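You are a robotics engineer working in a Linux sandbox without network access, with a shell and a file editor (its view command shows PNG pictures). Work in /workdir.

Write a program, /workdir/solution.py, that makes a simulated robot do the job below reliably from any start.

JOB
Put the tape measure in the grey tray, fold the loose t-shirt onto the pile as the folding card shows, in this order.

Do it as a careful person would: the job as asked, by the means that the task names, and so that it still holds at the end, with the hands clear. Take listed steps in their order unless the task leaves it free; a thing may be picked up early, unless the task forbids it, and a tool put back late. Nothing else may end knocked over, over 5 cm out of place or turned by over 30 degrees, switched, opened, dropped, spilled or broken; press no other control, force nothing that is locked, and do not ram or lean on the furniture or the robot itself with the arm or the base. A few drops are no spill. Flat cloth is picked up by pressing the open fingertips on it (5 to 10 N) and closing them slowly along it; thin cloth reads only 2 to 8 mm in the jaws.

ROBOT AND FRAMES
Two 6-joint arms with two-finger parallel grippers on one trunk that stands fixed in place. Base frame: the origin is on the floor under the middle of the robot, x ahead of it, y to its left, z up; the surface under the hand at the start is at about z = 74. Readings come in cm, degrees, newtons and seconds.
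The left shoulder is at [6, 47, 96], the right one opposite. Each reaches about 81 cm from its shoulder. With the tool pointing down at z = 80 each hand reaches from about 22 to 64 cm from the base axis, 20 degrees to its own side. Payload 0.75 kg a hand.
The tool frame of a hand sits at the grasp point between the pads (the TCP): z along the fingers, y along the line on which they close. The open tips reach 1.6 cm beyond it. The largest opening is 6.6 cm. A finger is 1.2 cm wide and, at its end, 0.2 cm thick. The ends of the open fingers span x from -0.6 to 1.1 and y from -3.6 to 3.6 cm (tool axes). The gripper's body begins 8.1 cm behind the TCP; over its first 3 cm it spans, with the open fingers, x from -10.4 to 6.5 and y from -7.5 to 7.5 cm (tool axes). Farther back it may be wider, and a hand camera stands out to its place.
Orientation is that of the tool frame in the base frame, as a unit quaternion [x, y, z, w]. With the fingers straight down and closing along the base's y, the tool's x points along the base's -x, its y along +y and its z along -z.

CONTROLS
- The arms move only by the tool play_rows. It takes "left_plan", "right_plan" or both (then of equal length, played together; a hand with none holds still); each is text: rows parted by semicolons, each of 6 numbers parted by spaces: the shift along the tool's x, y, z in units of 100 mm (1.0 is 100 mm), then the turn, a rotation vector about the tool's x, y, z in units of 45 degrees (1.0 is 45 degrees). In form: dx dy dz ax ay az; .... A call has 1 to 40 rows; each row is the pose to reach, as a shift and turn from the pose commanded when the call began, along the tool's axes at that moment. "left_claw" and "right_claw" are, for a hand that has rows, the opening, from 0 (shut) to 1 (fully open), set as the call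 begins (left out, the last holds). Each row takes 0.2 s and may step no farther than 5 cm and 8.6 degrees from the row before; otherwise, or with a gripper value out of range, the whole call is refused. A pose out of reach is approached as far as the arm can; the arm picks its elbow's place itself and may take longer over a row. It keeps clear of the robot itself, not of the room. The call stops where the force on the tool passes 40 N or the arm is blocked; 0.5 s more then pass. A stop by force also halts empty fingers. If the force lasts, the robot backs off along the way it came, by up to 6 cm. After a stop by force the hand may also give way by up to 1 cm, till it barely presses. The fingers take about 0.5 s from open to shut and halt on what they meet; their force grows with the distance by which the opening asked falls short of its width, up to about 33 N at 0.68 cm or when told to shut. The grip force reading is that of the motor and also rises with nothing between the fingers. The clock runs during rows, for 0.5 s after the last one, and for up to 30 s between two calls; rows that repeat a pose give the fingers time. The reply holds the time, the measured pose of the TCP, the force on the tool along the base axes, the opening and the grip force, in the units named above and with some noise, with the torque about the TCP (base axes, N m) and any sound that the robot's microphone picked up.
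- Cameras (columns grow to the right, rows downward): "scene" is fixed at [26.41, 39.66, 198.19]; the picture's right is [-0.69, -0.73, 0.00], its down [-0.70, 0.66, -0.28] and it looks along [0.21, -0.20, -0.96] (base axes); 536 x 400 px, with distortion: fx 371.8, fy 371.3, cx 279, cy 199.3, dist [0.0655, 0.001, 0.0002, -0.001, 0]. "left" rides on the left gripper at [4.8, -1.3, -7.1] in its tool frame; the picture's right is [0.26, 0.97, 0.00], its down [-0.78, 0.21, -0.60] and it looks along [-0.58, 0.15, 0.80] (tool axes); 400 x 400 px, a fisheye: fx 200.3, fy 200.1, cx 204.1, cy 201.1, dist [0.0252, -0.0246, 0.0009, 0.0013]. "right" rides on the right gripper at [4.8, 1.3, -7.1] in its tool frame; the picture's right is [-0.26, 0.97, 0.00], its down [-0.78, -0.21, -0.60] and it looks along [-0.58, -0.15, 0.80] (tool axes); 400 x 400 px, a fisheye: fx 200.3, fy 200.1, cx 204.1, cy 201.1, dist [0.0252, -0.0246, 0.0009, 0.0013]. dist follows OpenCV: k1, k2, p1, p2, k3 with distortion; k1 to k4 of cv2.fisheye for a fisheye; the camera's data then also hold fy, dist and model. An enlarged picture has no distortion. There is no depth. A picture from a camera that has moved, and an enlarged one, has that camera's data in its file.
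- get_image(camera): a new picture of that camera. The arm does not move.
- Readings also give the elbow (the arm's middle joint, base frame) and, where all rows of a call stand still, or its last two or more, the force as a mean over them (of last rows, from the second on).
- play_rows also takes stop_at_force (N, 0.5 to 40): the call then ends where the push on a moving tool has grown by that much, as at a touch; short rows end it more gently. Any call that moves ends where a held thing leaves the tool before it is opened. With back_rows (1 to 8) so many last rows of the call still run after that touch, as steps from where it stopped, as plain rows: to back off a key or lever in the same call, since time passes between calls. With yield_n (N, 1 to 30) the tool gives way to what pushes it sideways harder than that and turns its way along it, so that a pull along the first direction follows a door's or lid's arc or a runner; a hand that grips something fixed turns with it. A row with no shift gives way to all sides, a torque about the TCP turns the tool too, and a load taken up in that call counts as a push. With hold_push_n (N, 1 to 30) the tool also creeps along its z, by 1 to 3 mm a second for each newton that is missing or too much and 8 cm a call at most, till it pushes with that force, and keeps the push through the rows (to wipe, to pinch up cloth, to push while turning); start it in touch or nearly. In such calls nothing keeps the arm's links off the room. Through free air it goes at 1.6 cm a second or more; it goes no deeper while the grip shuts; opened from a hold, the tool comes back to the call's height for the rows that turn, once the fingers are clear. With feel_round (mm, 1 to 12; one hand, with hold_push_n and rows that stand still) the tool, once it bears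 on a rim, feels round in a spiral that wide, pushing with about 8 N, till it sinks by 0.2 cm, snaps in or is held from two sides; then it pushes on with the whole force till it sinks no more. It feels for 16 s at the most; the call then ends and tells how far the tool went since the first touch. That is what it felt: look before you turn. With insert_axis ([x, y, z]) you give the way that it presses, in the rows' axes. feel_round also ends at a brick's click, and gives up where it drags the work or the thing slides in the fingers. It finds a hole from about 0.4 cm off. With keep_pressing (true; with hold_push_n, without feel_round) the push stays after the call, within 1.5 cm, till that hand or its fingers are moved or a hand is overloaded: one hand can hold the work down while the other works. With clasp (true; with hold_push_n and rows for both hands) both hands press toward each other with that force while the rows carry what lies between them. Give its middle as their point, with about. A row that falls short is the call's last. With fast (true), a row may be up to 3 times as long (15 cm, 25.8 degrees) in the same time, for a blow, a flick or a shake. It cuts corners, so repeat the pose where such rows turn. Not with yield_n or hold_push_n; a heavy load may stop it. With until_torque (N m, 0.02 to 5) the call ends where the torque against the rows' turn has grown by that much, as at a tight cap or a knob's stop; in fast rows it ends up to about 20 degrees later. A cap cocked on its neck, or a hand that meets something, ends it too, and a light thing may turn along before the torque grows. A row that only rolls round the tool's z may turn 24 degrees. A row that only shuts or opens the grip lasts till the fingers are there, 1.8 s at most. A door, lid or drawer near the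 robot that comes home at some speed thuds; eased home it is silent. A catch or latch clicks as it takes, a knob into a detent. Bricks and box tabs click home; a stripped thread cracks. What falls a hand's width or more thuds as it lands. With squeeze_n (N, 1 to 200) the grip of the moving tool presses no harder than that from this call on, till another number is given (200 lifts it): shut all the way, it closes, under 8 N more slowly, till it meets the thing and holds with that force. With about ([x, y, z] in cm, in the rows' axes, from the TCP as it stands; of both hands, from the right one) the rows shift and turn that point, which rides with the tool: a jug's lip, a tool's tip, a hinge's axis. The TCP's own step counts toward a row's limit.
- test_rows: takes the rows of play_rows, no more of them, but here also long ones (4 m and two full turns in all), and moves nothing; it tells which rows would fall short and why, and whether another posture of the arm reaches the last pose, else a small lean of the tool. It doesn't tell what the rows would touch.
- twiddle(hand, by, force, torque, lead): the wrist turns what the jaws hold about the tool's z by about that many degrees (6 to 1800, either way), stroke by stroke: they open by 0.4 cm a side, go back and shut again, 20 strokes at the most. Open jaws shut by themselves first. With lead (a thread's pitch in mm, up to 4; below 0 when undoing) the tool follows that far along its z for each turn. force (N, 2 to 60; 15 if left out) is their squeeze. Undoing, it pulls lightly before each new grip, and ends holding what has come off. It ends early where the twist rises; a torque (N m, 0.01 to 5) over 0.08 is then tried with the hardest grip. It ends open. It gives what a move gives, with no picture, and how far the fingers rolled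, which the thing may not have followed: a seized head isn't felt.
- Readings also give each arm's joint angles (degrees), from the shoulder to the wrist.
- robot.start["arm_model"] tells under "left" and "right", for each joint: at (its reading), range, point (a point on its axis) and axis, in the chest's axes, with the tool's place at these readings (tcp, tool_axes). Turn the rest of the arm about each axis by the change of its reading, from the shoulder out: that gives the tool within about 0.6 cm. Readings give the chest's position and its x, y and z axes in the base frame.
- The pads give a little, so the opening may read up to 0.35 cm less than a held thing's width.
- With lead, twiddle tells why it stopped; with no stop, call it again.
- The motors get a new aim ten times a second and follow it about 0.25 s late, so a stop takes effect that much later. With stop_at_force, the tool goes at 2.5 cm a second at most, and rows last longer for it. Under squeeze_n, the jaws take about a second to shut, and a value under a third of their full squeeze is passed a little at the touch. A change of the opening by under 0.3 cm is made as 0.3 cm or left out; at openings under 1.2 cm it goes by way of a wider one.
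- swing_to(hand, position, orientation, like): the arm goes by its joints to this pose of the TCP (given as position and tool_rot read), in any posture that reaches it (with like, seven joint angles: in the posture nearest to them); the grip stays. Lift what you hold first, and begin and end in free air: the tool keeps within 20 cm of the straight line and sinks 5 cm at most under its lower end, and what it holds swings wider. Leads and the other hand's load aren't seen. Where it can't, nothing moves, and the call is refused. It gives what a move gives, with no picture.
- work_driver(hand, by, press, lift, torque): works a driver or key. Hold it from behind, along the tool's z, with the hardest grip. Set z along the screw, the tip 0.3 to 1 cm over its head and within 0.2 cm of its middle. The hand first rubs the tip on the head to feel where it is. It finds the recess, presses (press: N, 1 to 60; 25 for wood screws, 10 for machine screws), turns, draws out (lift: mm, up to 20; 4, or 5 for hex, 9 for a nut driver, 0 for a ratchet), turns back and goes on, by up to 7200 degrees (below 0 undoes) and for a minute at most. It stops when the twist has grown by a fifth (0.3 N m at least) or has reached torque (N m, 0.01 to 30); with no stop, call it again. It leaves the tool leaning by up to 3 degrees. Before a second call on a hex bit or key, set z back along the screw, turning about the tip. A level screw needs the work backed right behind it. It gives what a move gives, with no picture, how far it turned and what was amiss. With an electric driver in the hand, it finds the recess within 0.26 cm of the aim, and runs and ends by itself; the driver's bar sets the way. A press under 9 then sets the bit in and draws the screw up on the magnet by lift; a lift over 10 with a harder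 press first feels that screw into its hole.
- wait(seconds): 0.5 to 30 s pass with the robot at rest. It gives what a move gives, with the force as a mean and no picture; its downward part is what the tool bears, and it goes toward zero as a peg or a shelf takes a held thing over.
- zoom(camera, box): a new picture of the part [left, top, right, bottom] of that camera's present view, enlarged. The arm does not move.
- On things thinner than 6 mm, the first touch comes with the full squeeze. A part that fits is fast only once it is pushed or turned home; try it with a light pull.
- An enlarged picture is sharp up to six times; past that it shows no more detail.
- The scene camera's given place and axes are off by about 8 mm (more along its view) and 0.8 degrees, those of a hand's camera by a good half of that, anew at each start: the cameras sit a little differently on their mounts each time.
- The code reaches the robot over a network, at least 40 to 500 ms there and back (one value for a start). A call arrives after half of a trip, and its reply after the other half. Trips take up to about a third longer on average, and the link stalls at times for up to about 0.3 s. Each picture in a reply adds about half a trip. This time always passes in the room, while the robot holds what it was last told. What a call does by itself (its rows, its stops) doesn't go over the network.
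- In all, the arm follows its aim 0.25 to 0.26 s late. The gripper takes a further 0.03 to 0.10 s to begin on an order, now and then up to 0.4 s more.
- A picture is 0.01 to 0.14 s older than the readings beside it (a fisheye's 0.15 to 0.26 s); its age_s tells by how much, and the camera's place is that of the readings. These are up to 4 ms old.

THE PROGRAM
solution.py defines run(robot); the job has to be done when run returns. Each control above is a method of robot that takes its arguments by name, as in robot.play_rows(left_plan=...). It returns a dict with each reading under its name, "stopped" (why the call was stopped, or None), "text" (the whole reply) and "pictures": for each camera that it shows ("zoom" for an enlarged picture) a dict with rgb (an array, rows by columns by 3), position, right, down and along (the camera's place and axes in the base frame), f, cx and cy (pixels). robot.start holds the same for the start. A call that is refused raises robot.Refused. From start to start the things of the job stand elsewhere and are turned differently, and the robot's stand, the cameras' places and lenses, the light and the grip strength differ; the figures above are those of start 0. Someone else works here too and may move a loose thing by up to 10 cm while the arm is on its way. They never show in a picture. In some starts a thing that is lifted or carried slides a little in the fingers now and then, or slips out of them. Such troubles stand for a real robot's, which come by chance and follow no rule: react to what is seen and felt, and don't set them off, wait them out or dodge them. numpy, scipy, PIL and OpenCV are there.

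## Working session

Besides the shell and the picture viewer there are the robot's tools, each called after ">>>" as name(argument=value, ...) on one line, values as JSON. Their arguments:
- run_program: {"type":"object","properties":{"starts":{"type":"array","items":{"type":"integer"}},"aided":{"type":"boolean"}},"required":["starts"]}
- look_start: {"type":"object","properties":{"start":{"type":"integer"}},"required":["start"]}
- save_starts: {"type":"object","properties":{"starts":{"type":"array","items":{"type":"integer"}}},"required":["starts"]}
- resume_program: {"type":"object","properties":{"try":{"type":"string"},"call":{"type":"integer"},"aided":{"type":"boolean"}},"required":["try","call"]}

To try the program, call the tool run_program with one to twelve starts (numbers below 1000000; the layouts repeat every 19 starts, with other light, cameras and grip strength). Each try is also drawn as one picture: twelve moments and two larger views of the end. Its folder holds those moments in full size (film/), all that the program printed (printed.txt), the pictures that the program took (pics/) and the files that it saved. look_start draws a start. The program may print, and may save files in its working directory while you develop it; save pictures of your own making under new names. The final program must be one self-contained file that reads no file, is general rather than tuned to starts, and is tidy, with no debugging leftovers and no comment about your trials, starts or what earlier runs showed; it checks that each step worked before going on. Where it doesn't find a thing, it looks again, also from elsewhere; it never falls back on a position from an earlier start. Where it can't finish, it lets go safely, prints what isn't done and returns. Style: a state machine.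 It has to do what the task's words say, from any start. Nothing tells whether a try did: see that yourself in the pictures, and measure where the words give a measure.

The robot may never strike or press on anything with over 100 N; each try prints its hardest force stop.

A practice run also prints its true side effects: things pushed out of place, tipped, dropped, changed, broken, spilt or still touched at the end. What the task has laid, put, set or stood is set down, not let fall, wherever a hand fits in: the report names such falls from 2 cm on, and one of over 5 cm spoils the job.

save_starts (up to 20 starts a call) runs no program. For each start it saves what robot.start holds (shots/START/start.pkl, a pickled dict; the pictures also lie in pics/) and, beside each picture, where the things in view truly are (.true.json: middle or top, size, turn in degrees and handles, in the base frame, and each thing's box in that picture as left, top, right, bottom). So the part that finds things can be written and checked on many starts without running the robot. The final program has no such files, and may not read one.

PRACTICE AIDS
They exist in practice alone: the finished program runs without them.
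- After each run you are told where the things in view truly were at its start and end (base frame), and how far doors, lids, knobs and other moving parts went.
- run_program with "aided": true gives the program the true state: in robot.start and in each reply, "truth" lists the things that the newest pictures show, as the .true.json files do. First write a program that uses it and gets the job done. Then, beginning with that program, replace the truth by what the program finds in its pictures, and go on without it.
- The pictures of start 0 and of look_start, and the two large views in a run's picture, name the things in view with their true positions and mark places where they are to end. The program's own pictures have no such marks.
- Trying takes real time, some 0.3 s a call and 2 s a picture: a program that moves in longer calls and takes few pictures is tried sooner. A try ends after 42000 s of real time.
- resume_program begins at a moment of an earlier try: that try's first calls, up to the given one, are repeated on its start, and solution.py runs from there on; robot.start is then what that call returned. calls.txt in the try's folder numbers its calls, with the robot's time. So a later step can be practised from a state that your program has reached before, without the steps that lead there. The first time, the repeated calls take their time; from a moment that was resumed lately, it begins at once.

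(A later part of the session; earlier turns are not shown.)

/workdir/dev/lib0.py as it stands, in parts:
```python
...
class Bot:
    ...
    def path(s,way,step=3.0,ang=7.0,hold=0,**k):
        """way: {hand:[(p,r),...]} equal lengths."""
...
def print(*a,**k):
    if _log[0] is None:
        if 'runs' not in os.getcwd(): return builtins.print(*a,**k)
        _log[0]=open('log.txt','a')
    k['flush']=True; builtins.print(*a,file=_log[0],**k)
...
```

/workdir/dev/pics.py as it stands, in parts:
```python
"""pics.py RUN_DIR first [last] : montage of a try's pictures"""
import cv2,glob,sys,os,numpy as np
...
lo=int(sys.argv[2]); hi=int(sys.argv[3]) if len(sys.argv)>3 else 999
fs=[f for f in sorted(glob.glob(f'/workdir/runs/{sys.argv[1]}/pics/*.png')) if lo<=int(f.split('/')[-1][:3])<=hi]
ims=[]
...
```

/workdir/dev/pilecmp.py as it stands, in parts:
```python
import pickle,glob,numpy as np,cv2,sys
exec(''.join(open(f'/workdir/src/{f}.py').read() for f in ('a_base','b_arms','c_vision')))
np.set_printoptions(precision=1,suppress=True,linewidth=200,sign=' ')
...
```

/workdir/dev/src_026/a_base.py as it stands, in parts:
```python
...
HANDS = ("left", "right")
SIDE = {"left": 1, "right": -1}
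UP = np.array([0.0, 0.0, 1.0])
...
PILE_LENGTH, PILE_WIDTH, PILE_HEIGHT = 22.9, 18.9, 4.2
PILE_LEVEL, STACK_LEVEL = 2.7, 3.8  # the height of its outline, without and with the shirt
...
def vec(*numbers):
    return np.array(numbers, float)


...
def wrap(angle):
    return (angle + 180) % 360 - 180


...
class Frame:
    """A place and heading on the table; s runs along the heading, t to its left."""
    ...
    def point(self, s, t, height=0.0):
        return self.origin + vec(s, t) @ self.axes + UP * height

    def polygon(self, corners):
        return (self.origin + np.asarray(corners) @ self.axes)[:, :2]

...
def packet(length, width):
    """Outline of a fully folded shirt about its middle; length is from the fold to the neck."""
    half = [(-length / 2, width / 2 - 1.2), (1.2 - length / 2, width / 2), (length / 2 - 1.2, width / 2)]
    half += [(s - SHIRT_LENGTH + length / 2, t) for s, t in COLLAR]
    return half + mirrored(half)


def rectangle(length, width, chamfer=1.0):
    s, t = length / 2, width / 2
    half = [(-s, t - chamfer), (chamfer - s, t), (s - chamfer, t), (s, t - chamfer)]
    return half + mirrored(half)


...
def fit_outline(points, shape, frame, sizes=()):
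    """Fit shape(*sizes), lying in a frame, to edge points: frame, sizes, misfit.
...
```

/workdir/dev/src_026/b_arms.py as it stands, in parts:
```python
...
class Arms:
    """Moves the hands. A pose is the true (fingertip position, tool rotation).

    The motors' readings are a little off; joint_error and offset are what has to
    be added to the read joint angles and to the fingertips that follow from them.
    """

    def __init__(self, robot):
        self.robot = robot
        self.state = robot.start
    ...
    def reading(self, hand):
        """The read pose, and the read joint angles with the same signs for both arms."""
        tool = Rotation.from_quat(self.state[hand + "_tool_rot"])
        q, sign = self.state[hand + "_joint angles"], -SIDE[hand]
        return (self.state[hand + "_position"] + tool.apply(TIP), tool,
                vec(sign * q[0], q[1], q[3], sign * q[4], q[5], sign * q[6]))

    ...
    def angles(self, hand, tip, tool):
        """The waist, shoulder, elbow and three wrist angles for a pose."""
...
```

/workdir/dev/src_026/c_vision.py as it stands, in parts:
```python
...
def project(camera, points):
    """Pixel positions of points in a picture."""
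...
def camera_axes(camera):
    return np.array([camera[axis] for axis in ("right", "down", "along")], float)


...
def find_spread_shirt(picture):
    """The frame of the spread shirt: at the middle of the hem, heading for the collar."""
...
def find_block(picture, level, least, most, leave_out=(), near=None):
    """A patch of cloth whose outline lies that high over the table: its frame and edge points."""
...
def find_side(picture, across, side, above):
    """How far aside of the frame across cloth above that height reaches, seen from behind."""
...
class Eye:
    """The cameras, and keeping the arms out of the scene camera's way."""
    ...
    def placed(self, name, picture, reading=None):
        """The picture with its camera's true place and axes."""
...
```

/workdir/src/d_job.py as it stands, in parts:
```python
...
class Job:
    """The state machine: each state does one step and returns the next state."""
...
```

View /tmp/m.png

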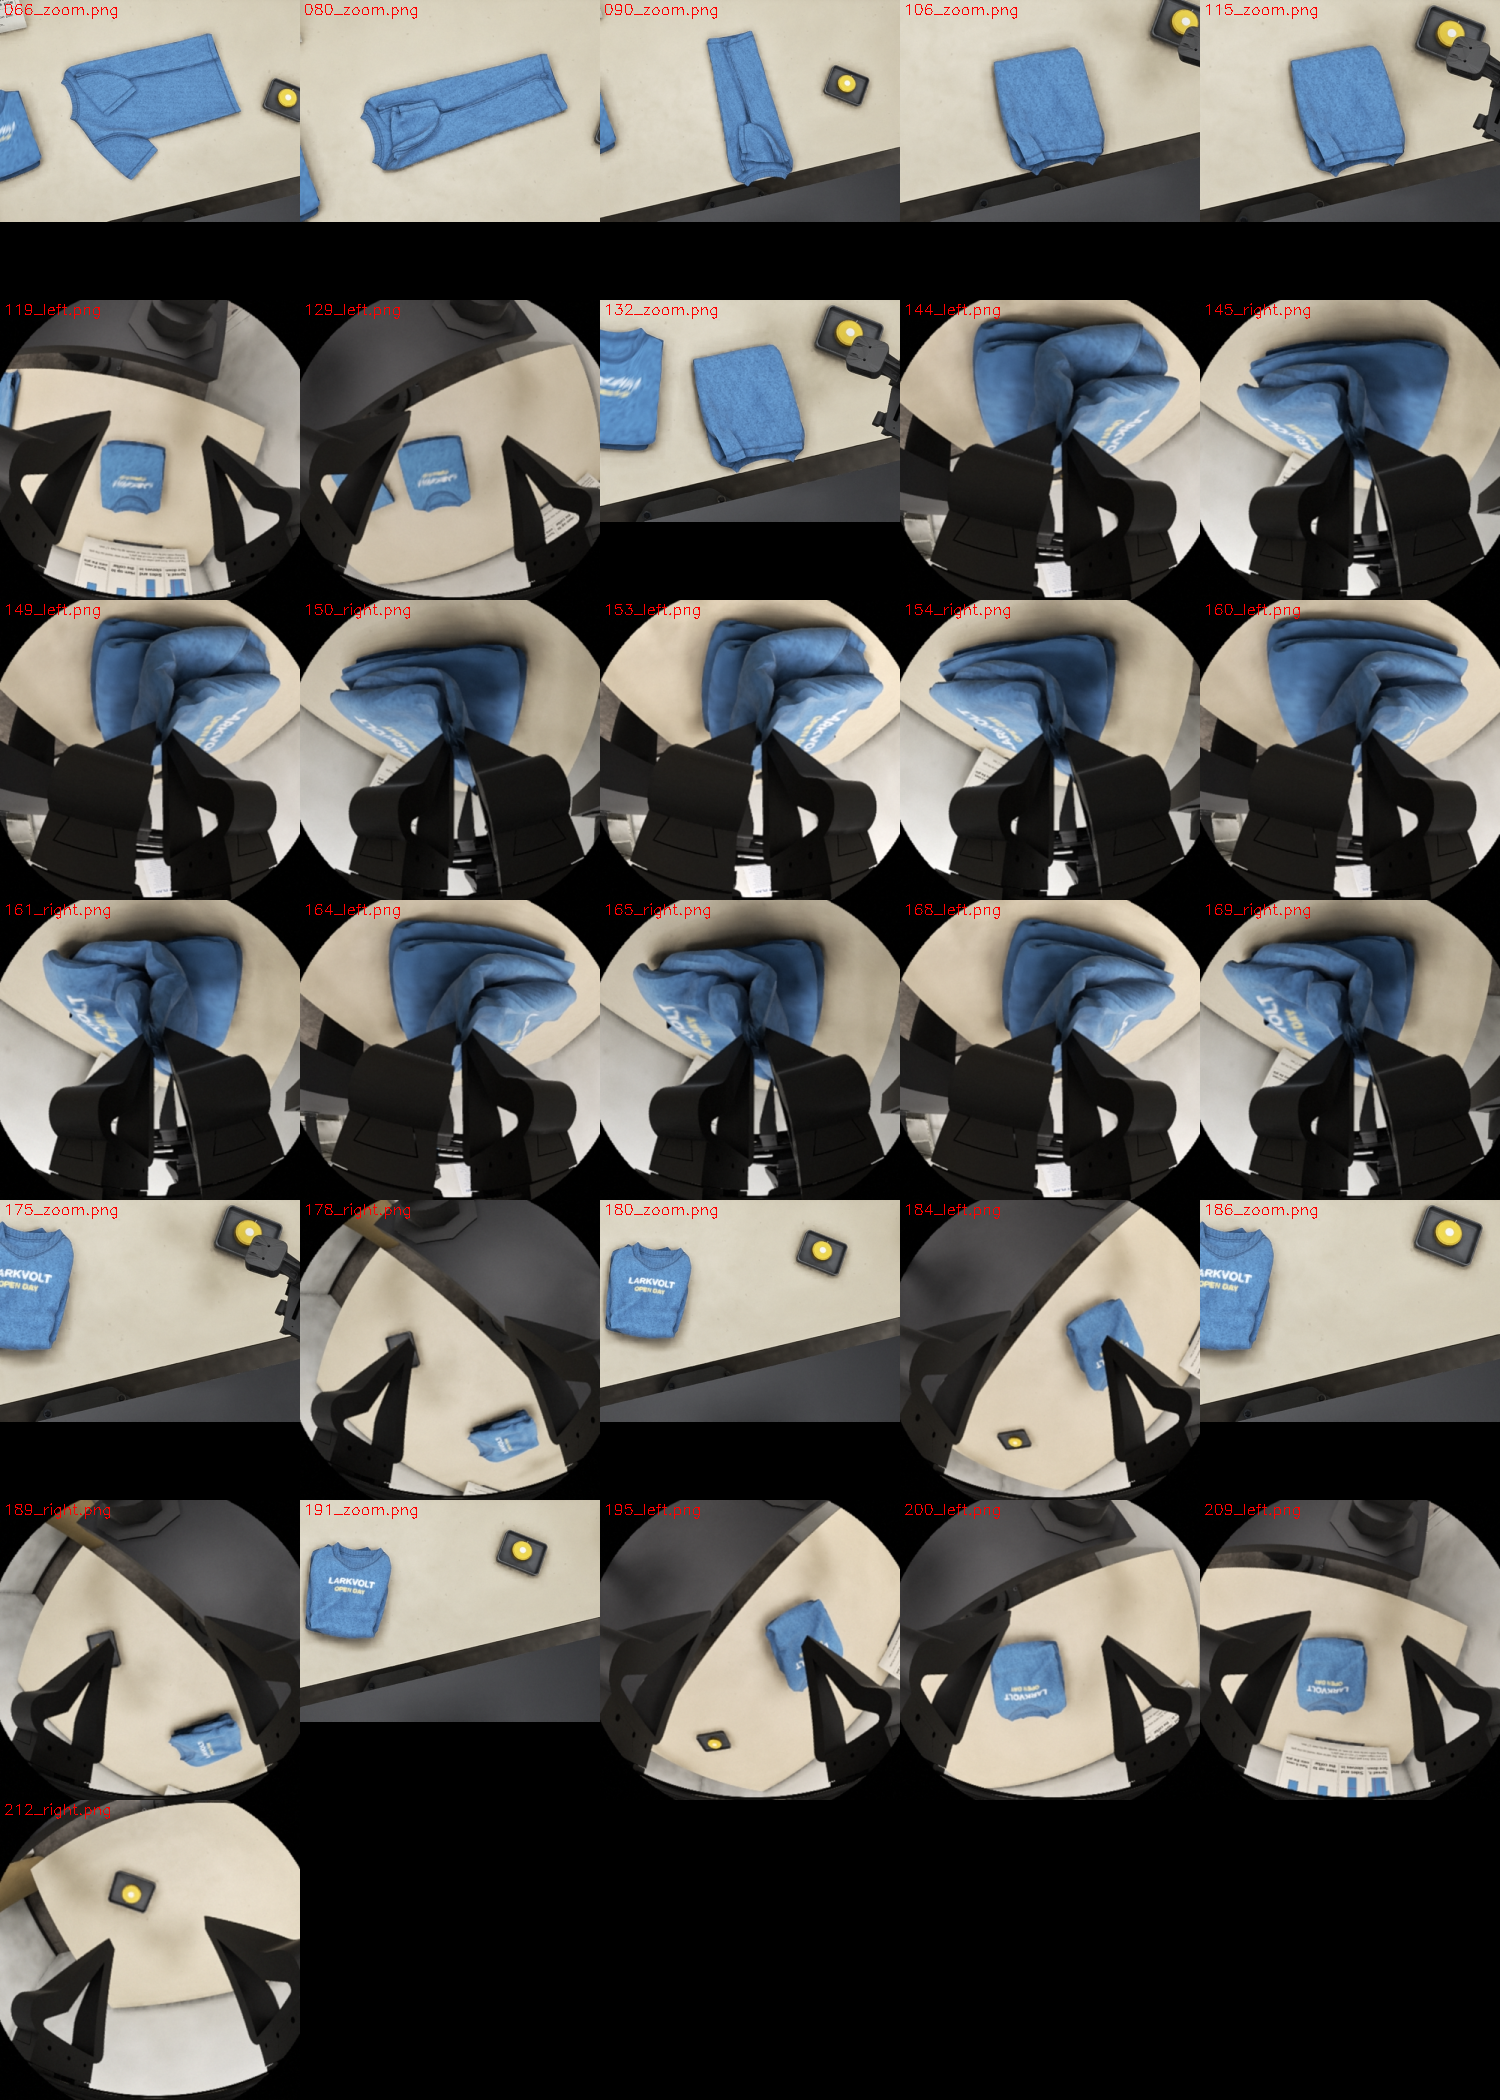

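View /tmp/m2.png

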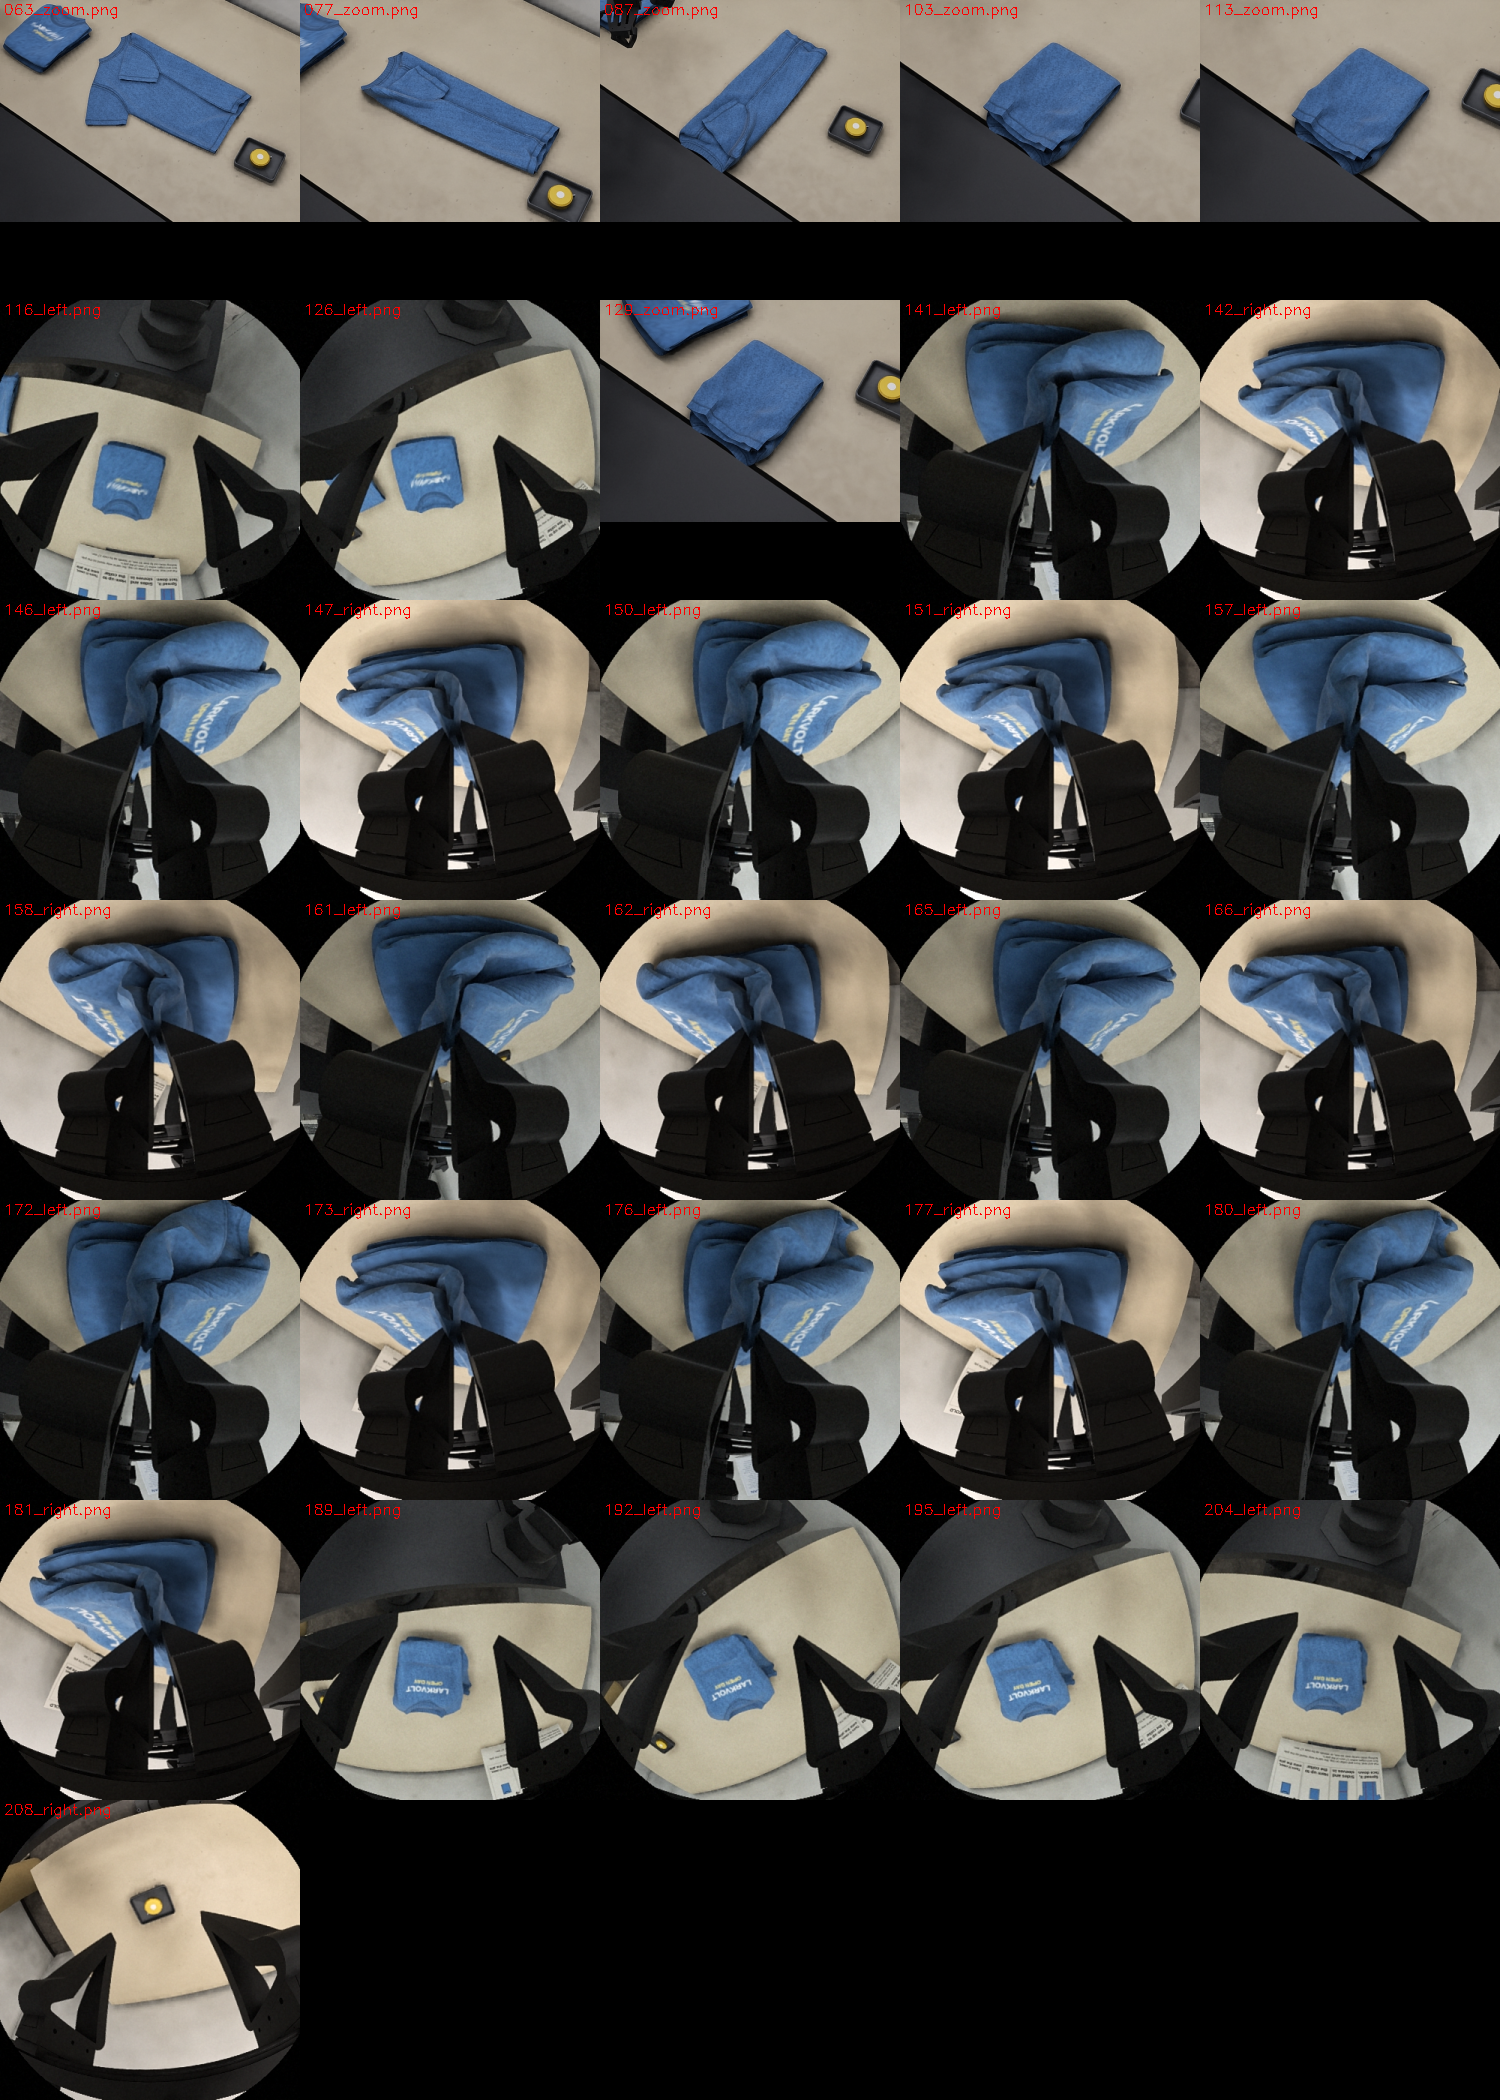

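```bash
cd /workdir && cat > dev/replay.py <<'EOF'
"""Offline view of an unaided try: rebuilds the readings from the pictures' camera data and calibrates."""
import pickle,glob,json,os,sys,numpy as np
exec(''.join(open(f'/workdir/src/{f}.py').read() for f in ('a_base','b_arms','c_vision','d_job')))
np.set_printoptions(precision=2,suppress=True,linewidth=200)
class Try:
    def __init__(s,run,n):
        s.dir=f'/workdir/runs/{run}_start{n}'; s.n=n
        class R: start=pickle.load(open(f'/workdir/shots/{n}/start.pkl','rb'))
        s.arms=Arms(R); s.eye=Eye(s.arms); s.mount={}
        for h in HANDS:
            tip,tool,q=s.arms.reading(h); c=R.start['pictures'][h]
            s.mount[h]=tool.inv().apply(np.array(c['position'])-tip), tool.inv()*Rotation.from_matrix(camera_axes(c).T)
        s.files=[os.path.basename(f)[:-4] for f in sorted(glob.glob(s.dir+'/pics/*.png'))][3:]
    def shot(s,f):
        p=json.load(open(f'{s.dir}/pics/{f}.json')); p={k:np.array(v) if isinstance(v,list) else v for k,v in p.items()}
        p['rgb']=cv2.imread(f'{s.dir}/pics/{f}.png')[:,:,::-1].copy(); h=f[4:]
        if h=='zoom': return 'scene',p,None
        off,rot=s.mount[h]; tool=Rotation.from_matrix(camera_axes(p).T)*rot.inv(); tip=p['position']-tool.apply(off)
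        return h,p,(tip,tool,s.arms.angles(h,tip,tool))
    def pic(s,f): return s.eye.placed(*s.shot(f))
    def shots(s): return [s.shot(f) for f in s.files[:9]]
    def calibrate(s,fresh=False):
        f=s.dir+'/calib.pkl'
        if fresh or not os.path.exists(f):
            shots=s.shots(); s.first=find_spread_shirt(shots[0][1]); m=s.eye.calibrate(s.first,shots)
            pickle.dump((m,s.arms.joint_error,s.arms.offset,s.eye.mount_error),open(f,'wb'))
        m,s.arms.joint_error,s.arms.offset,s.eye.mount_error=pickle.load(open(f,'rb')); return m
def overhead(pic,F,k=12,r=16,z=5.3):
    s,t=np.meshgrid(np.arange(r,-r,-1/k),np.arange(r,-r,-1/k),indexing='ij')
    return cv2.remap(pic['rgb'],project(pic,F.origin+np.dstack([s,t])@F.axes+UP*z).astype(np.float32),None,cv2.INTER_CUBIC)[:,:,::-1].copy()
def sheet(ims,cols=4,out='/tmp/m.png'):
    ims=list(ims)
    while len(ims)%cols: ims.append(np.zeros_like(ims[0]))
    cv2.imwrite(out,np.vstack([np.hstack(ims[i:i+cols]) for i in range(0,len(ims),cols)]))
def stack(T,x,y,yaw,k=12):
    F=Frame((x,y),yaw+90); im=overhead(T.pic([f for f in T.files if 'left' in f][-1]),F,k)
    for m,c in((0,(0,0,255)),(1.5,(0,200,255))):
        cv2.rectangle(im,(int((16-9.45-m)*k),int((16-11.45-m)*k)),(int((16+9.45+m)*k),int((16+11.45+m)*k)),c,1)
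    cv2.putText(im,str(T.n),(3,14),0,.5,(0,0,0)); return im
EOF
cat > /tmp/a.py <<'EOF'
exec(open('/workdir/dev/replay.py').read())
END={91:(50.1,46.9,-77),92:(44.6,48.8,-71),93:(40.3,48.2,-83),94:(46.8,46.9,-87),95:(41.4,46.8,-86),96:(41.0,47.6,-79),97:(41.6,44.2,-92),98:(44.4,48.7,-93),101:(48.7,49.8,-70),102:(41.1,45.3,-95)}
ims=[]
for n in range(91,103):
    T=Try('026',n); m=T.calibrate(True); print(n,round(m,2),T.first.origin[:2],round(T.first.heading,1),T.eye.place,T.eye.mount_error['scene'],T.arms.joint_error['left'],T.arms.joint_error['right'])
    if n in END: ims.append(stack(T,*END[n]))
sheet(ims)
EOF
python3 /tmp/a.py
```

```text
91 0.19 [26.01  7.12] 5.5 [ 18.42  24.78 198.68] [-1.2  -0.1   1.61  0.09  0.07  0.67] [-0.22 -0.17  0.45  2.71  2.95  1.82] [ 0.44 -0.18  0.04  1.38 -1.22  0.31]
92 0.16 [26.57  7.16] 5.2 [ 14.9   14.1  194.79] [-0.65 -0.36 -0.64 -0.01  0.2   1.27] [-1.04 -0.18  0.44  3.01  0.92  0.26] [-0.68 -0.15 -0.01  4.82 -0.44  1.57]
93 0.19 [28.04  7.31] 5.8 [  1.06 -43.77 170.96] [-0.62  0.64 -0.24 -0.67  0.34  0.27] [-0.78 -0.28 -0.1   0.66 -0.82 -2.65] [ 0.14  0.16 -0.59 -0.68  1.44  2.16]
94 0.18 [24.99  9.4 ] 6.4 [-23.34 -48.8  197.48] [-0.84 -0.47  0.62 -0.92 -0.64 -0.2 ] [ 0.4  -0.26  0.11 -2.19 -0.33  1.01] [-0.02 -0.1   0.23  2.13 -1.43  1.13]
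95 0.17 [25.79  6.53] 6.0 [-10.52  79.08 166.06] [-0.65 -1.19 -1.02  0.73 -1.37 -0.49] [ 0.69  0.2  -0.19 -2.74 -1.77 -2.07] [ 0.4   0.35 -0.43 -3.47 -0.59  1.4 ]
96 0.17 [26.24  8.54] 4.5 [ -2.86 -32.96 169.98] [-0.85  0.66 -0.55 -1.35 -0.81  0.52] [-0.82  0.05 -0.12  1.2  -1.44 -6.58] [-0.27 -0.06 -0.11  0.6   1.4   0.36]
97 0.18 [25.42  3.81] 5.8 [ -3.64 -69.95 190.84] [-1.25  0.32  1.1   0.36 -0.45  0.51] [-0.16  0.01  0.19  0.67  0.72  2.06] [ 0.4  -0.35  0.35 -0.21  0.94  3.01]
98 0.18 [27.67  6.21] 5.9 [ -4.48  18.65 228.  ] [-0.76 -0.3  -0.04  0.31  0.32  0.26] [-0.1   0.39 -0.46 -0.61  0.21 -4.4 ] [-0.77 -0.01  0.24  3.53 -1.03  4.96]
99 inf [26.59 11.77] 6.8 [ -34.38 -106.74  195.59] [ 3.04  0.3   0.14 -1.41 -0.63  0.57] [ 2.3  -0.07 -0.29 -2.56 -0.78 -2.33] [-1.36 -0.1   0.   -0.86 -2.98 -4.05]
100 0.17 [25.75  5.82] 5.5 [ -4.6  -27.82 172.3 ] [-1.05  0.56  0.66 -0.34 -0.65  0.2 ] [-0.11 -0.03 -0.21 -0.87 -1.3   3.67] [ 1.03  0.05  0.01 -3.1  -0.92 -0.03]
101 0.17 [23.2  5.5] 7.3 [ -24.08 -127.39  181.92] [-0.79 -0.66  0.81  0.1  -0.38 -0.58] [ 0.93 -0.41  0.73 -3.29 -0.56  0.79] [ 0.13 -0.19 -0.05  1.33  1.68 -2.52]
102 0.18 [26.45  7.7 ] 6.8 [-25.21 -47.99 142.15] [-1.37 -0.85  0.5  -0.25 -0.15 -0.25] [-0.03 -0.09 -0.3  -1.38  0.23 -1.81] [ 0.09 -0.02 -0.08  1.16 -0.05  2.27]
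```

View /tmp/m.png

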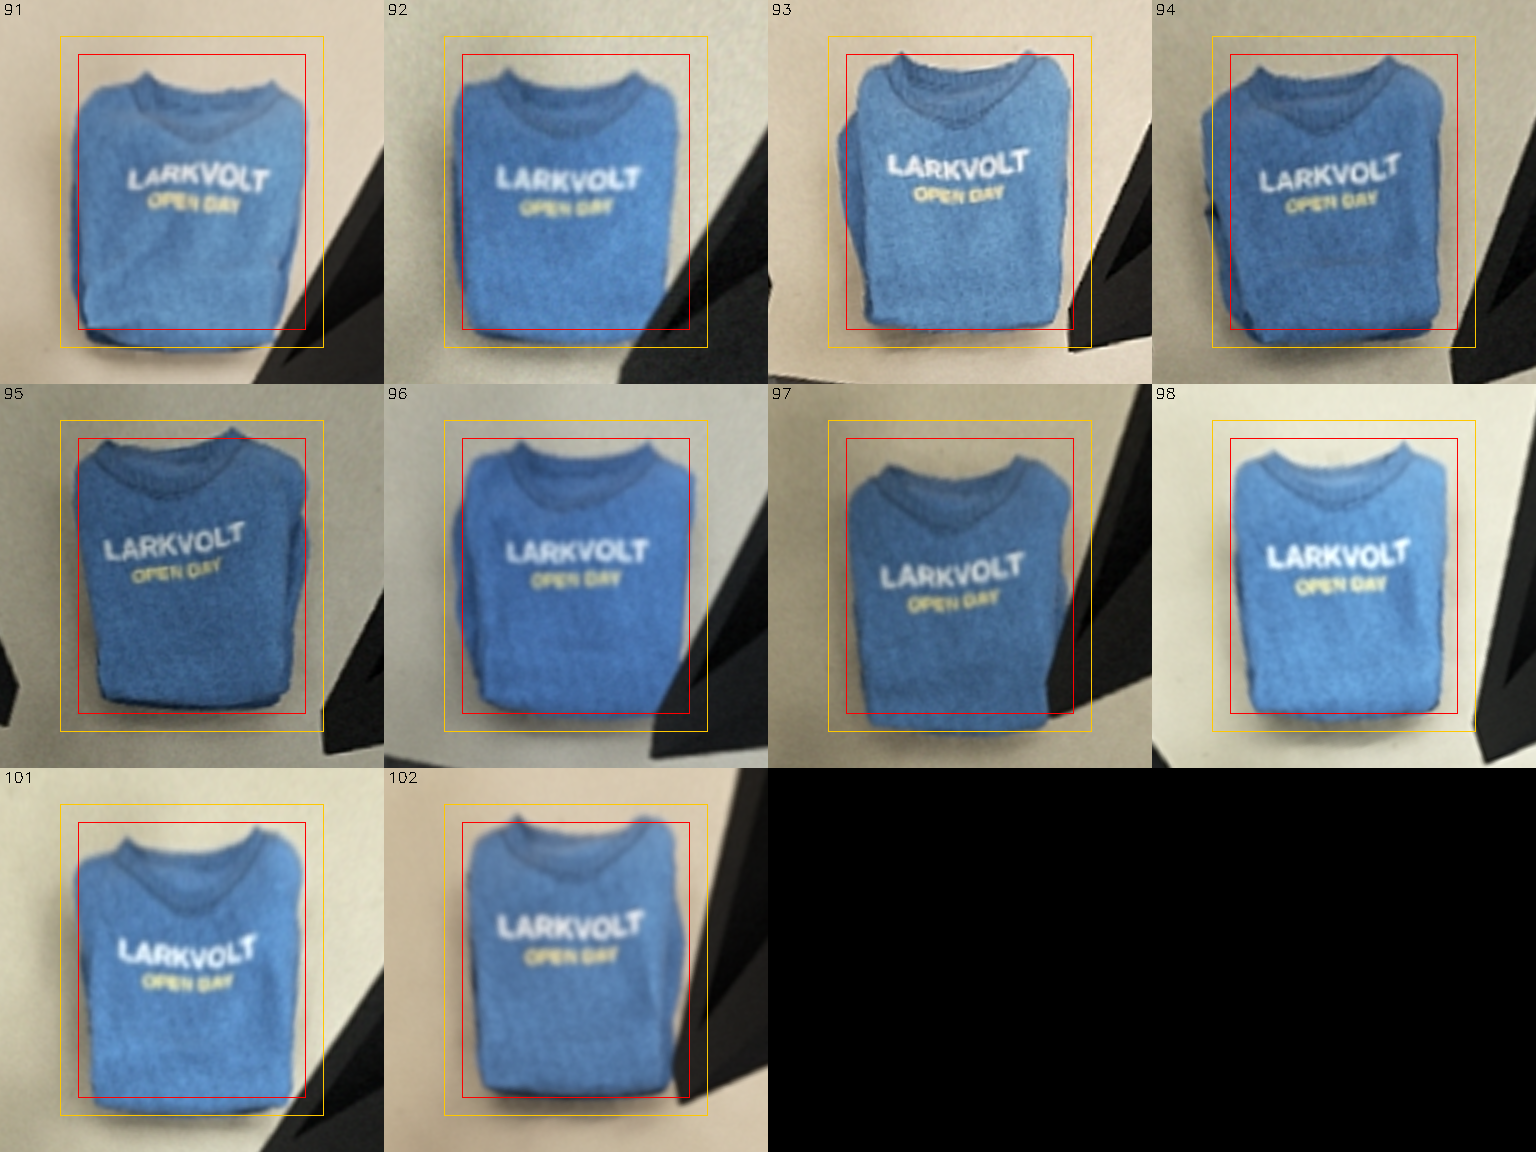

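```bash
cd /workdir && cat > /tmp/a.py <<'EOF'
exec(open('/workdir/dev/replay.py').read())
ims=[]
for n in (100,91,92,93,94,95,96,97,98,101,102):
    T=Try('026',n); T.calibrate(); z=[f for f in T.files if 'zoom' in f]
    k=6; im=overhead(T.pic(z[2]),Frame((48,10),0),k,30,0.5)
    for x in range(20,80,10): cv2.line(im,(0,(78-x)*k),(60*k,(78-x)*k),(0,0,255),1); cv2.putText(im,str(x),(0,(78-x)*k),0,.35,(0,0,255))
    for y in range(-10,40,10): cv2.line(im,((40-y)*k,0),((40-y)*k,60*k),(0,0,255),1); cv2.putText(im,str(y),((40-y)*k,10),0,.35,(0,0,255))
    cv2.putText(im,str(n),(20,30),0,.6,(0,0,0),2); ims.append(im)
sheet(ims)
EOF
python3 /tmp/a.py
```

```text
(no output)
```

View /tmp/m.png

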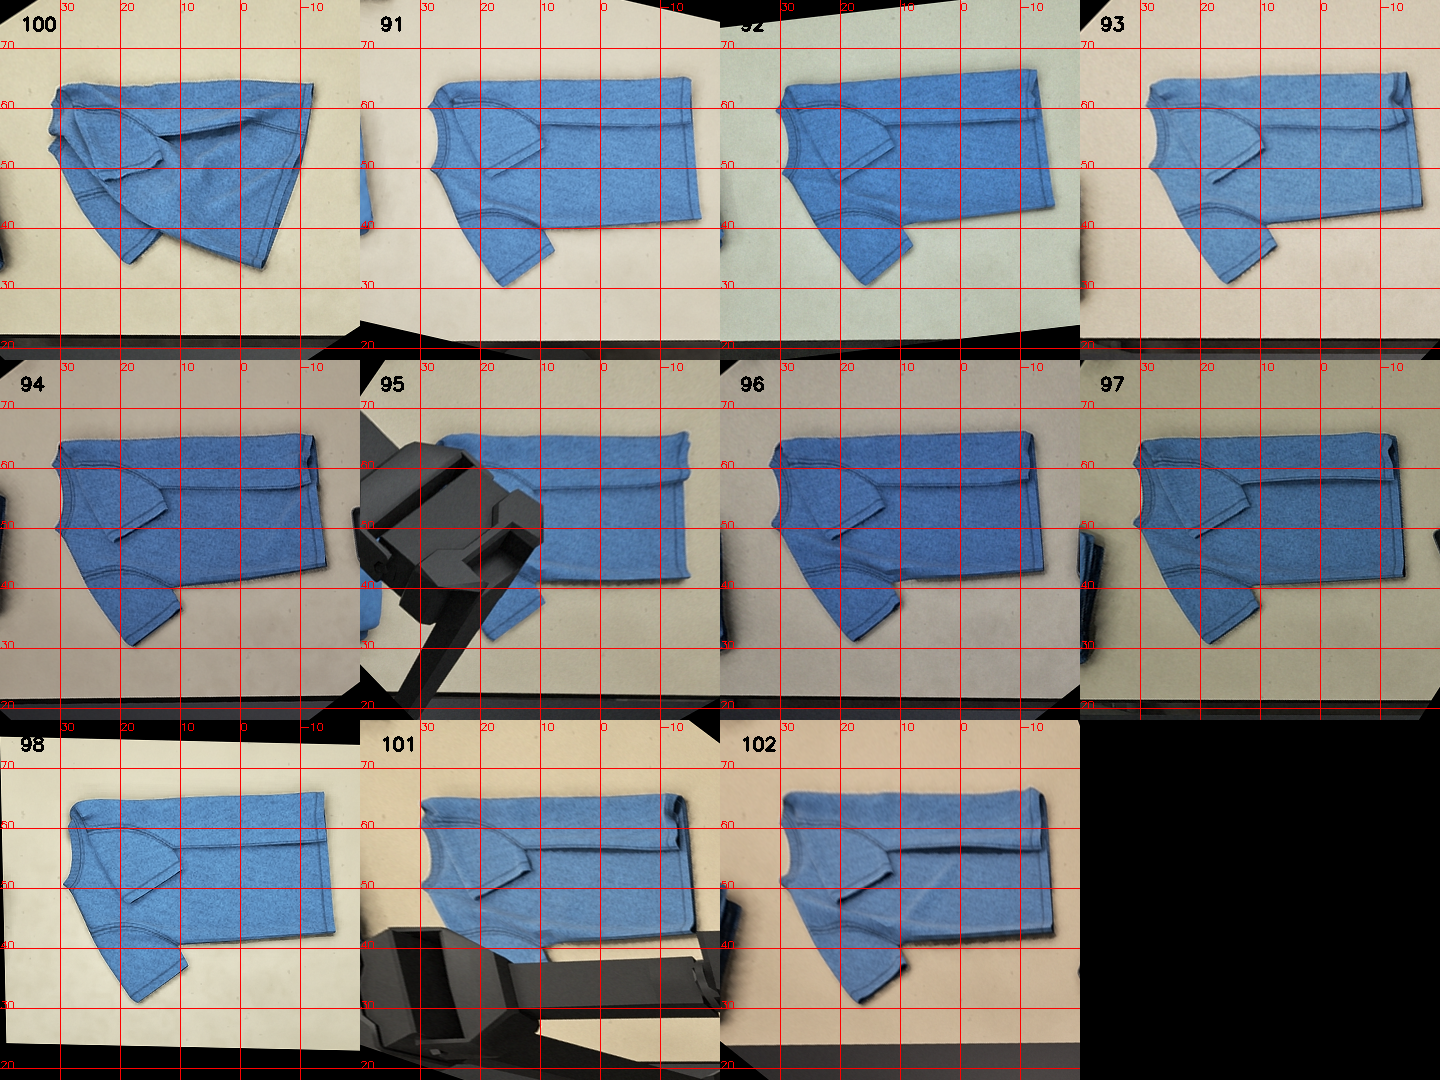

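```bash
cd /workdir && python3 - <<'EOF'
import glob,re,collections
R=collections.defaultdict(list)
for f in sorted(glob.glob('runs/0[12]*_start*/log.txt')):
    state=None; stop=False
    for l in open(f):
        if l.startswith('=='): state=l.split()[1]; stop=False
        if l.startswith('  ! ') and 'F[' in l: stop=True; 
        m=re.search(r' closed.*l \[.*?w([\d.]+).*r \[.*?w([\d.]+)',l)
        if m and f[5:8]>='017': R[state].append((f[5:8],f.split('start')[1].split('/')[0][:3],float(m[1]),float(m[2]),stop)); stop=False
for s,v in R.items():
    print(s,len(v)); print(' L',sorted(collections.Counter(x[2] for x in v).items())); print(' R',sorted(collections.Counter(x[3] for x in v).items())); print(' stops',[x for x in v if x[4]])
EOF
grep -h "  ! " runs/02[2-5]*/log.txt | grep "F\[" | cut -c1-260 | head -40
```

```text
spread_face_down 88
 L [(0.0, 3), (0.3, 1), (0.32, 1), (0.33, 1), (0.34, 2), (0.35, 1), (0.36, 11), (0.37, 7), (0.38, 8), (0.39, 9), (0.4, 6), (0.41, 17), (0.42, 6), (0.43, 9), (0.44, 2), (0.45, 1), (0.46, 1), (0.48, 2)]
 R [(0.2, 1), (0.21, 2), (0.22, 9), (0.23, 3), (0.24, 12), (0.25, 6), (0.26, 4), (0.27, 2), (0.28, 5), (0.29, 8), (0.3, 7), (0.31, 3), (0.32, 4), (0.33, 1), (0.34, 1), (0.35, 2), (0.36, 1), (0.37, 3), (0.38, 1), (0.39, 5), (0.4, 1), (0.41, 1), (0.43, 1), (0.44, 2), (0.45, 1), (0.5, 1), (0.52, 1)]
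 stops [('019', '32', 0.43, 0.22, True), ('019', '35', 0.41, 0.27, True), ('019', '38', 0.41, 0.22, True), ('020', '34', 0.37, 0.25, True), ('020', '35', 0.41, 0.41, True), ('020', '37', 0.36, 0.29, True), ('021', '34', 0.38, 0.28, True), ('022', '48', 0.37, 0.24, True), ('022', '54', 0.4, 0.36, True), ('023', '55', 0.42, 0.26, True), ('023', '58', 0.41, 0.31, True), ('024', '78', 0.36, 0.3, True), ('025', '82', 0.41, 0.2, True)]
fold_near_side 86
 L [(0.2, 1), (0.21, 3), (0.22, 8), (0.23, 4), (0.24, 20), (0.25, 5), (0.26, 13), (0.27, 9), (0.28, 4), (0.29, 9), (0.3, 5), (0.31, 2), (0.34, 1), (0.35, 1), (0.36, 1)]
 R [(0.0, 1), (0.15, 1), (0.18, 1), (0.21, 1), (0.22, 2), (0.23, 5), (0.24, 16), (0.25, 10), (0.26, 11), (0.27, 9), (0.28, 2), (0.29, 7), (0.3, 9), (0.31, 5), (0.32, 2), (0.33, 1), (0.36, 1), (0.37, 1), (0.39, 1)]
 stops [('020', '31', 0.26, 0.24, True), ('023', '60', 0.26, 0.26, True), ('025', '79', 0.29, 0.25, True), ('025', '87', 0.24, 0.28, True)]
stack 20
 L [(0.0, 5), (0.15, 1), (0.2, 1), (0.26, 1), (0.29, 1), (0.36, 1), (0.4, 1), (0.47, 1), (0.52, 1), (0.54, 1), (0.6, 2), (0.62, 2), (0.65, 1), (0.72, 1)]
 R [(0.0, 3), (0.2, 2), (0.24, 1), (0.54, 1), (0.58, 1), (0.59, 2), (0.61, 1), (0.65, 2), (0.66, 1), (0.67, 1), (0.71, 1), (0.77, 1), (0.78, 1), (0.81, 1), (0.87, 1)]
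 stops [('019', '42', 0.2, 0.0, True), ('019', '42', 0.29, 0.0, True), ('019', '42', 0.0, 0.59, True)]
lift_packet 71
 L [(0.49, 1), (0.51, 1), (0.55, 1), (0.56, 1), (0.57, 4), (0.58, 2), (0.59, 6), (0.6, 2), (0.61, 2), (0.62, 6), (0.63, 2), (0.64, 2), (0.65, 7), (0.66, 1), (0.67, 2), (0.68, 2), (0.69, 4), (0.7, 5), (0.71, 2), (0.72, 3), (0.73, 2), (0.74, 2), (0.76, 1), (0.78, 2), (0.79, 1), (0.82, 1), (0.84, 1), (0.85, 2), (0.86, 1), (0.87, 1), (0.89, 1)]
 R [(0.42, 1), (0.47, 1), (0.5, 1), (0.57, 1), (0.58, 1), (0.6, 2), (0.61, 5), (0.62, 3), (0.63, 2), (0.64, 2), (0.65, 3), (0.66, 5), (0.67, 6), (0.68, 4), (0.69, 3), (0.7, 5), (0.71, 2), (0.72, 2), (0.73, 5), (0.74, 1), (0.75, 1), (0.76, 4), (0.77, 1), (0.78, 4), (0.79, 1), (0.84, 2), (0.86, 2), (0.88, 1)]
 stops []
  ! #97 play_rows stopped in row 5 (left hand): the force on the tool passed its limit at 40 N (the readings are from after the stop); the commanded pose is now the mea l [40.7 46.3 78.2] F[2 0 2] w6.57 r [ 49.1 -62.5  94.9] F[-2  1  0] w6.57
  ! #32 play_rows stopped in row 4 (right hand): the force on the tool changed by as much as was asked; the commanded pose now lies on the row's line, as far along as t l [42.2 20.7 88.4] F[3 0 1] w6.6 r [ 37.9 -28.1  75. ] F[-2 -1  1] w4.84
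  ! #44 play_rows stopped in row 1 (right hand): the force on the tool passed its limit at 40 N (the readings are from after the stop); the commanded pose is now the me l [66.4 19.4 74.6] F[1 1 2] w0.37 r [26.7 16.  74.5] F[ 3  7 -1] w2.75
  ! #97 play_rows stopped in row 4 (left hand): the force on the tool passed its limit at 40 N (the readings are from after the stop); the commanded pose is now the mea l [38.6 48.6 78.3] F[-1  0  0] w6.56 r [ 26.5 -22.3  96.7] F[2 2 2] w6.6
  ! #99 play_rows stopped in row 1 (left hand): the force on the tool passed its limit at 40 N (the readings are from after the stop); the commanded pose is now the mea l [38.9 48.7 78.2] F[-2  0  6] w6.56 r [ 26.5 -22.3  96.7] F[2 2 1] w6.6
  ! #44 play_rows stopped in row 1 (right hand): the force on the tool passed its limit at 40 N (the readings are from after the stop); the commanded pose is now the me l [66.2 20.5 75.1] F[-5  2  3] w0.53 r [26.6 16.4 74.3] F[1 2 0] w3.63
  ! #44 play_rows stopped in row 1 (right hand): the force on the tool passed its limit at 40 N (the readings are from after the stop); the commanded pose is now the me l [67.  19.7 75. ] F[10 -6  0] w0.45 r [26.8 15.8 74.8] F[1 1 1] w3.07
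  ! #44 play_rows stopped in row 1 (right hand): the force on the tool passed its limit at 40 N (the readings are from after the stop); the commanded pose is now the me l [67.1 19.2 74.8] F[-3  1  3] w0.43 r [27.2 16.  74.8] F[ 0 -2  3] w0.67
  ! #59 play_rows stopped in row 1 (right hand): the force on the tool passed its limit at 40 N (the readings are from after the stop); the commanded pose is now the me l [33.4 18.2 74. ] F[ 2 -3  2] w0.26 r [ 42.9 -14.   74.2] F[ 2  3 -1] w3.74
  ! #84 play_rows stopped in row 3 (right hand): the force on the tool passed its limit at 40 N (the readings are from after the stop); the commanded pose is now the me l [61.8  5.  75.7] F[ 9 -6 -2] w2.92 r [61.4 -8.2 75.5] F[11  5  0] w2.88
  ! #32 play_rows stopped in row 4 (right hand): the force on the tool changed by as much as was asked; the commanded pose now lies on the row's line, as far along as t l [44.  21.2 88.5] F[-2  2 -1] w6.61 r [ 38.3 -27.8  75.4] F[0 1 0] w4.83
  ! #75 play_rows stopped in row 3 (left hand): the force on the tool passed its limit at 40 N (the readings are from after the stop); the commanded pose is now the mea l [61.6  6.5 75.9] F[10 -5 -1] w2.96 r [61.3 -6.7 75.8] F[12  7 -2] w2.98
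  ! #44 play_rows stopped in row 1 (right hand): the force on the tool passed its limit at 40 N (the readings are from after the stop); the commanded pose is now the me l [66.4 20.4 74.8] F[-3  2  2] w1.06 r [26.5 16.4 74.7] F[3 8 1] w0.66
  ! #98 play_rows stopped in row 4 (left hand): the force on the tool passed its limit at 40 N (the readings are from after the stop); the commanded pose is now the mea l [39.1 46.2 78.2] F[-1  0  4] w6.6 r [ 49.1 -62.5  95.2] F[-4  2 -2] w6.6
  ! #66 play_rows stopped in row 1 (right hand): the force on the tool passed its limit at 46 N (the readings are from after the stop); the commanded pose is now the me l [34.3 16.9 74.1] F[ 2 -2  4] w0.29 r [ 45.  -14.8  74.5] F[ 4  4 -1] w3.87
  ! #44 play_rows stopped in row 1 (right hand): the force on the tool passed its limit at 40 N (the readings are from after the stop); the commanded pose is now the me l [67.2 18.7 74.7] F[11 -7  2] w0.41 r [26.9 16.1 74.6] F[ 4 10  3] w3.67
  ! #50 play_rows stopped in row 4 (right hand): the force on the tool changed by as much as was asked; the commanded pose now lies on the row's line, as far along as t l [44.9 20.7 87.1] F[-1 -1  0] w6.6 r [ 38.3 -28.3  75.1] F[0 0 0] w4.82
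  ! #56 play_rows stopped in row 1 (right hand): the force on the tool passed its limit at 40 N (the readings are from after the stop); the commanded pose is now the me l [33.8 17.5 74.5] F[ 0 -1  5] w0.24 r [ 42.8 -15.6  74.2] F[2 2 0] w3.66
  ! #75 play_rows stopped in row 3 (left hand): the force on the tool passed its limit at 40 N (the readings are from after the stop); the commanded pose is now the mea l [61.5  6.3 75.9] F[11 -6 -3] w2.9 r [61.7 -7.  75.4] F[14  6 -2] w2.94
```

```bash
cd /workdir && cat > /tmp/a.py <<'EOF'
exec(open('/workdir/dev/replay.py').read())
ims=[]
for n in (91,94,92,93,95,96,97,98,101,102):
    T=Try('026',n); T.calibrate(); F=T.files
    pairs=[i for i in range(20,len(F)-1) if 'left' in F[i] and 'right' in F[i+1] and int(F[i+1][:3])-int(F[i][:3])<=2]
    i0=pairs[0]; pz=F[i0-1]; pl=F[i0-2]
    fr,pts=find_block(T.pic(pl),PILE_LEVEL,300,900,[Frame((34,-7),180).polygon(packet(21.5,19.5))],vec(41.5,17,74))
    pile=fit_outline(pts,packet,Frame(fr.origin,-17+wrap(4*(fr.heading+17))/4),(21.5,19))[0]
    out=[]
    for j,i in enumerate(pairs):
        P={'left':T.pic(F[i]),'right':T.pic(F[i+1])}; across=Frame(pile.point(8+Job.BEYOND[j%3],0),pile.heading)
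        out.append(' '.join('%4.1f'%find_side(P[h],across,SIDE[h],a) for a in (PILE_HEIGHT+.6,-2) for h in HANDS))
    print(n,pile.origin[:2],round(pile.heading),' | '.join(out))
    im=overhead(T.pic(pz),Frame((33,-7),0),12,15,1.6); cv2.putText(im,str(n),(5,20),0,.6,(0,0,0),2); ims.append(im)
sheet(ims)
EOF
python3 /tmp/a.py
```

```text
91 [41.94 17.13] -17  8.8  7.9 10.5  8.8 |  8.8  8.3 11.1  9.3 |  9.1  8.2 11.4  9.5 |  5.4  nan  8.5 11.3 |  6.3  8.3  8.9 11.1 |  7.5 10.8  9.1 10.8
94 [41.07 18.64] -18  9.3  7.8 11.5  8.8 |  9.5  8.3 11.7  9.2 |  9.1  8.8 11.9  9.5 |  6.4  nan  8.7 11.9 |  7.8 10.3  9.3 11.7 |  9.0 11.0  9.7 11.5 |  8.1  8.2 11.5  8.8 |  9.4  8.6 13.9  9.2 | 10.4  8.7 13.9  9.6
92 [41.63 17.93] -17  9.5  7.7  9.8  8.8 |  9.8  8.3  9.8  9.2 |  9.6  8.9  9.6  9.4
93 [41.21 17.38] -18  8.6  8.0  8.9  8.8 |  9.1  8.1  9.4  9.2 |  8.8  8.6  9.8  9.4
95 [41.54 17.77] -18  8.4  9.2  8.7  9.2 |  9.9  8.8  9.9  9.2 |  9.9  9.1  9.9  9.4
96 [41.73 18.53] -16  9.9  8.0 10.5  8.8 | 10.0  8.9 10.5  9.1 |  9.6  9.4 10.3  9.4
97 [41.72 18.9 ] -17  9.1  8.1  9.2  9.1 |  9.4  8.4  9.4  9.4 |  9.2  8.9  9.6  9.5
98 [41.4  16.78] -18  8.9  8.0  9.4  8.4 |  9.5  8.1  9.7  8.7 |  9.3  8.3  9.9  8.9
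101 [41.26 17.86] -16  9.0  8.5  9.0  8.6 |  9.9  8.2  9.9  9.0 | 10.0  8.6 10.0  9.3
102 [41.1  17.67] -19  8.0  8.1  9.2  8.7 |  8.8  8.1  9.5  9.0 |  9.1  8.2  9.7  9.2
```

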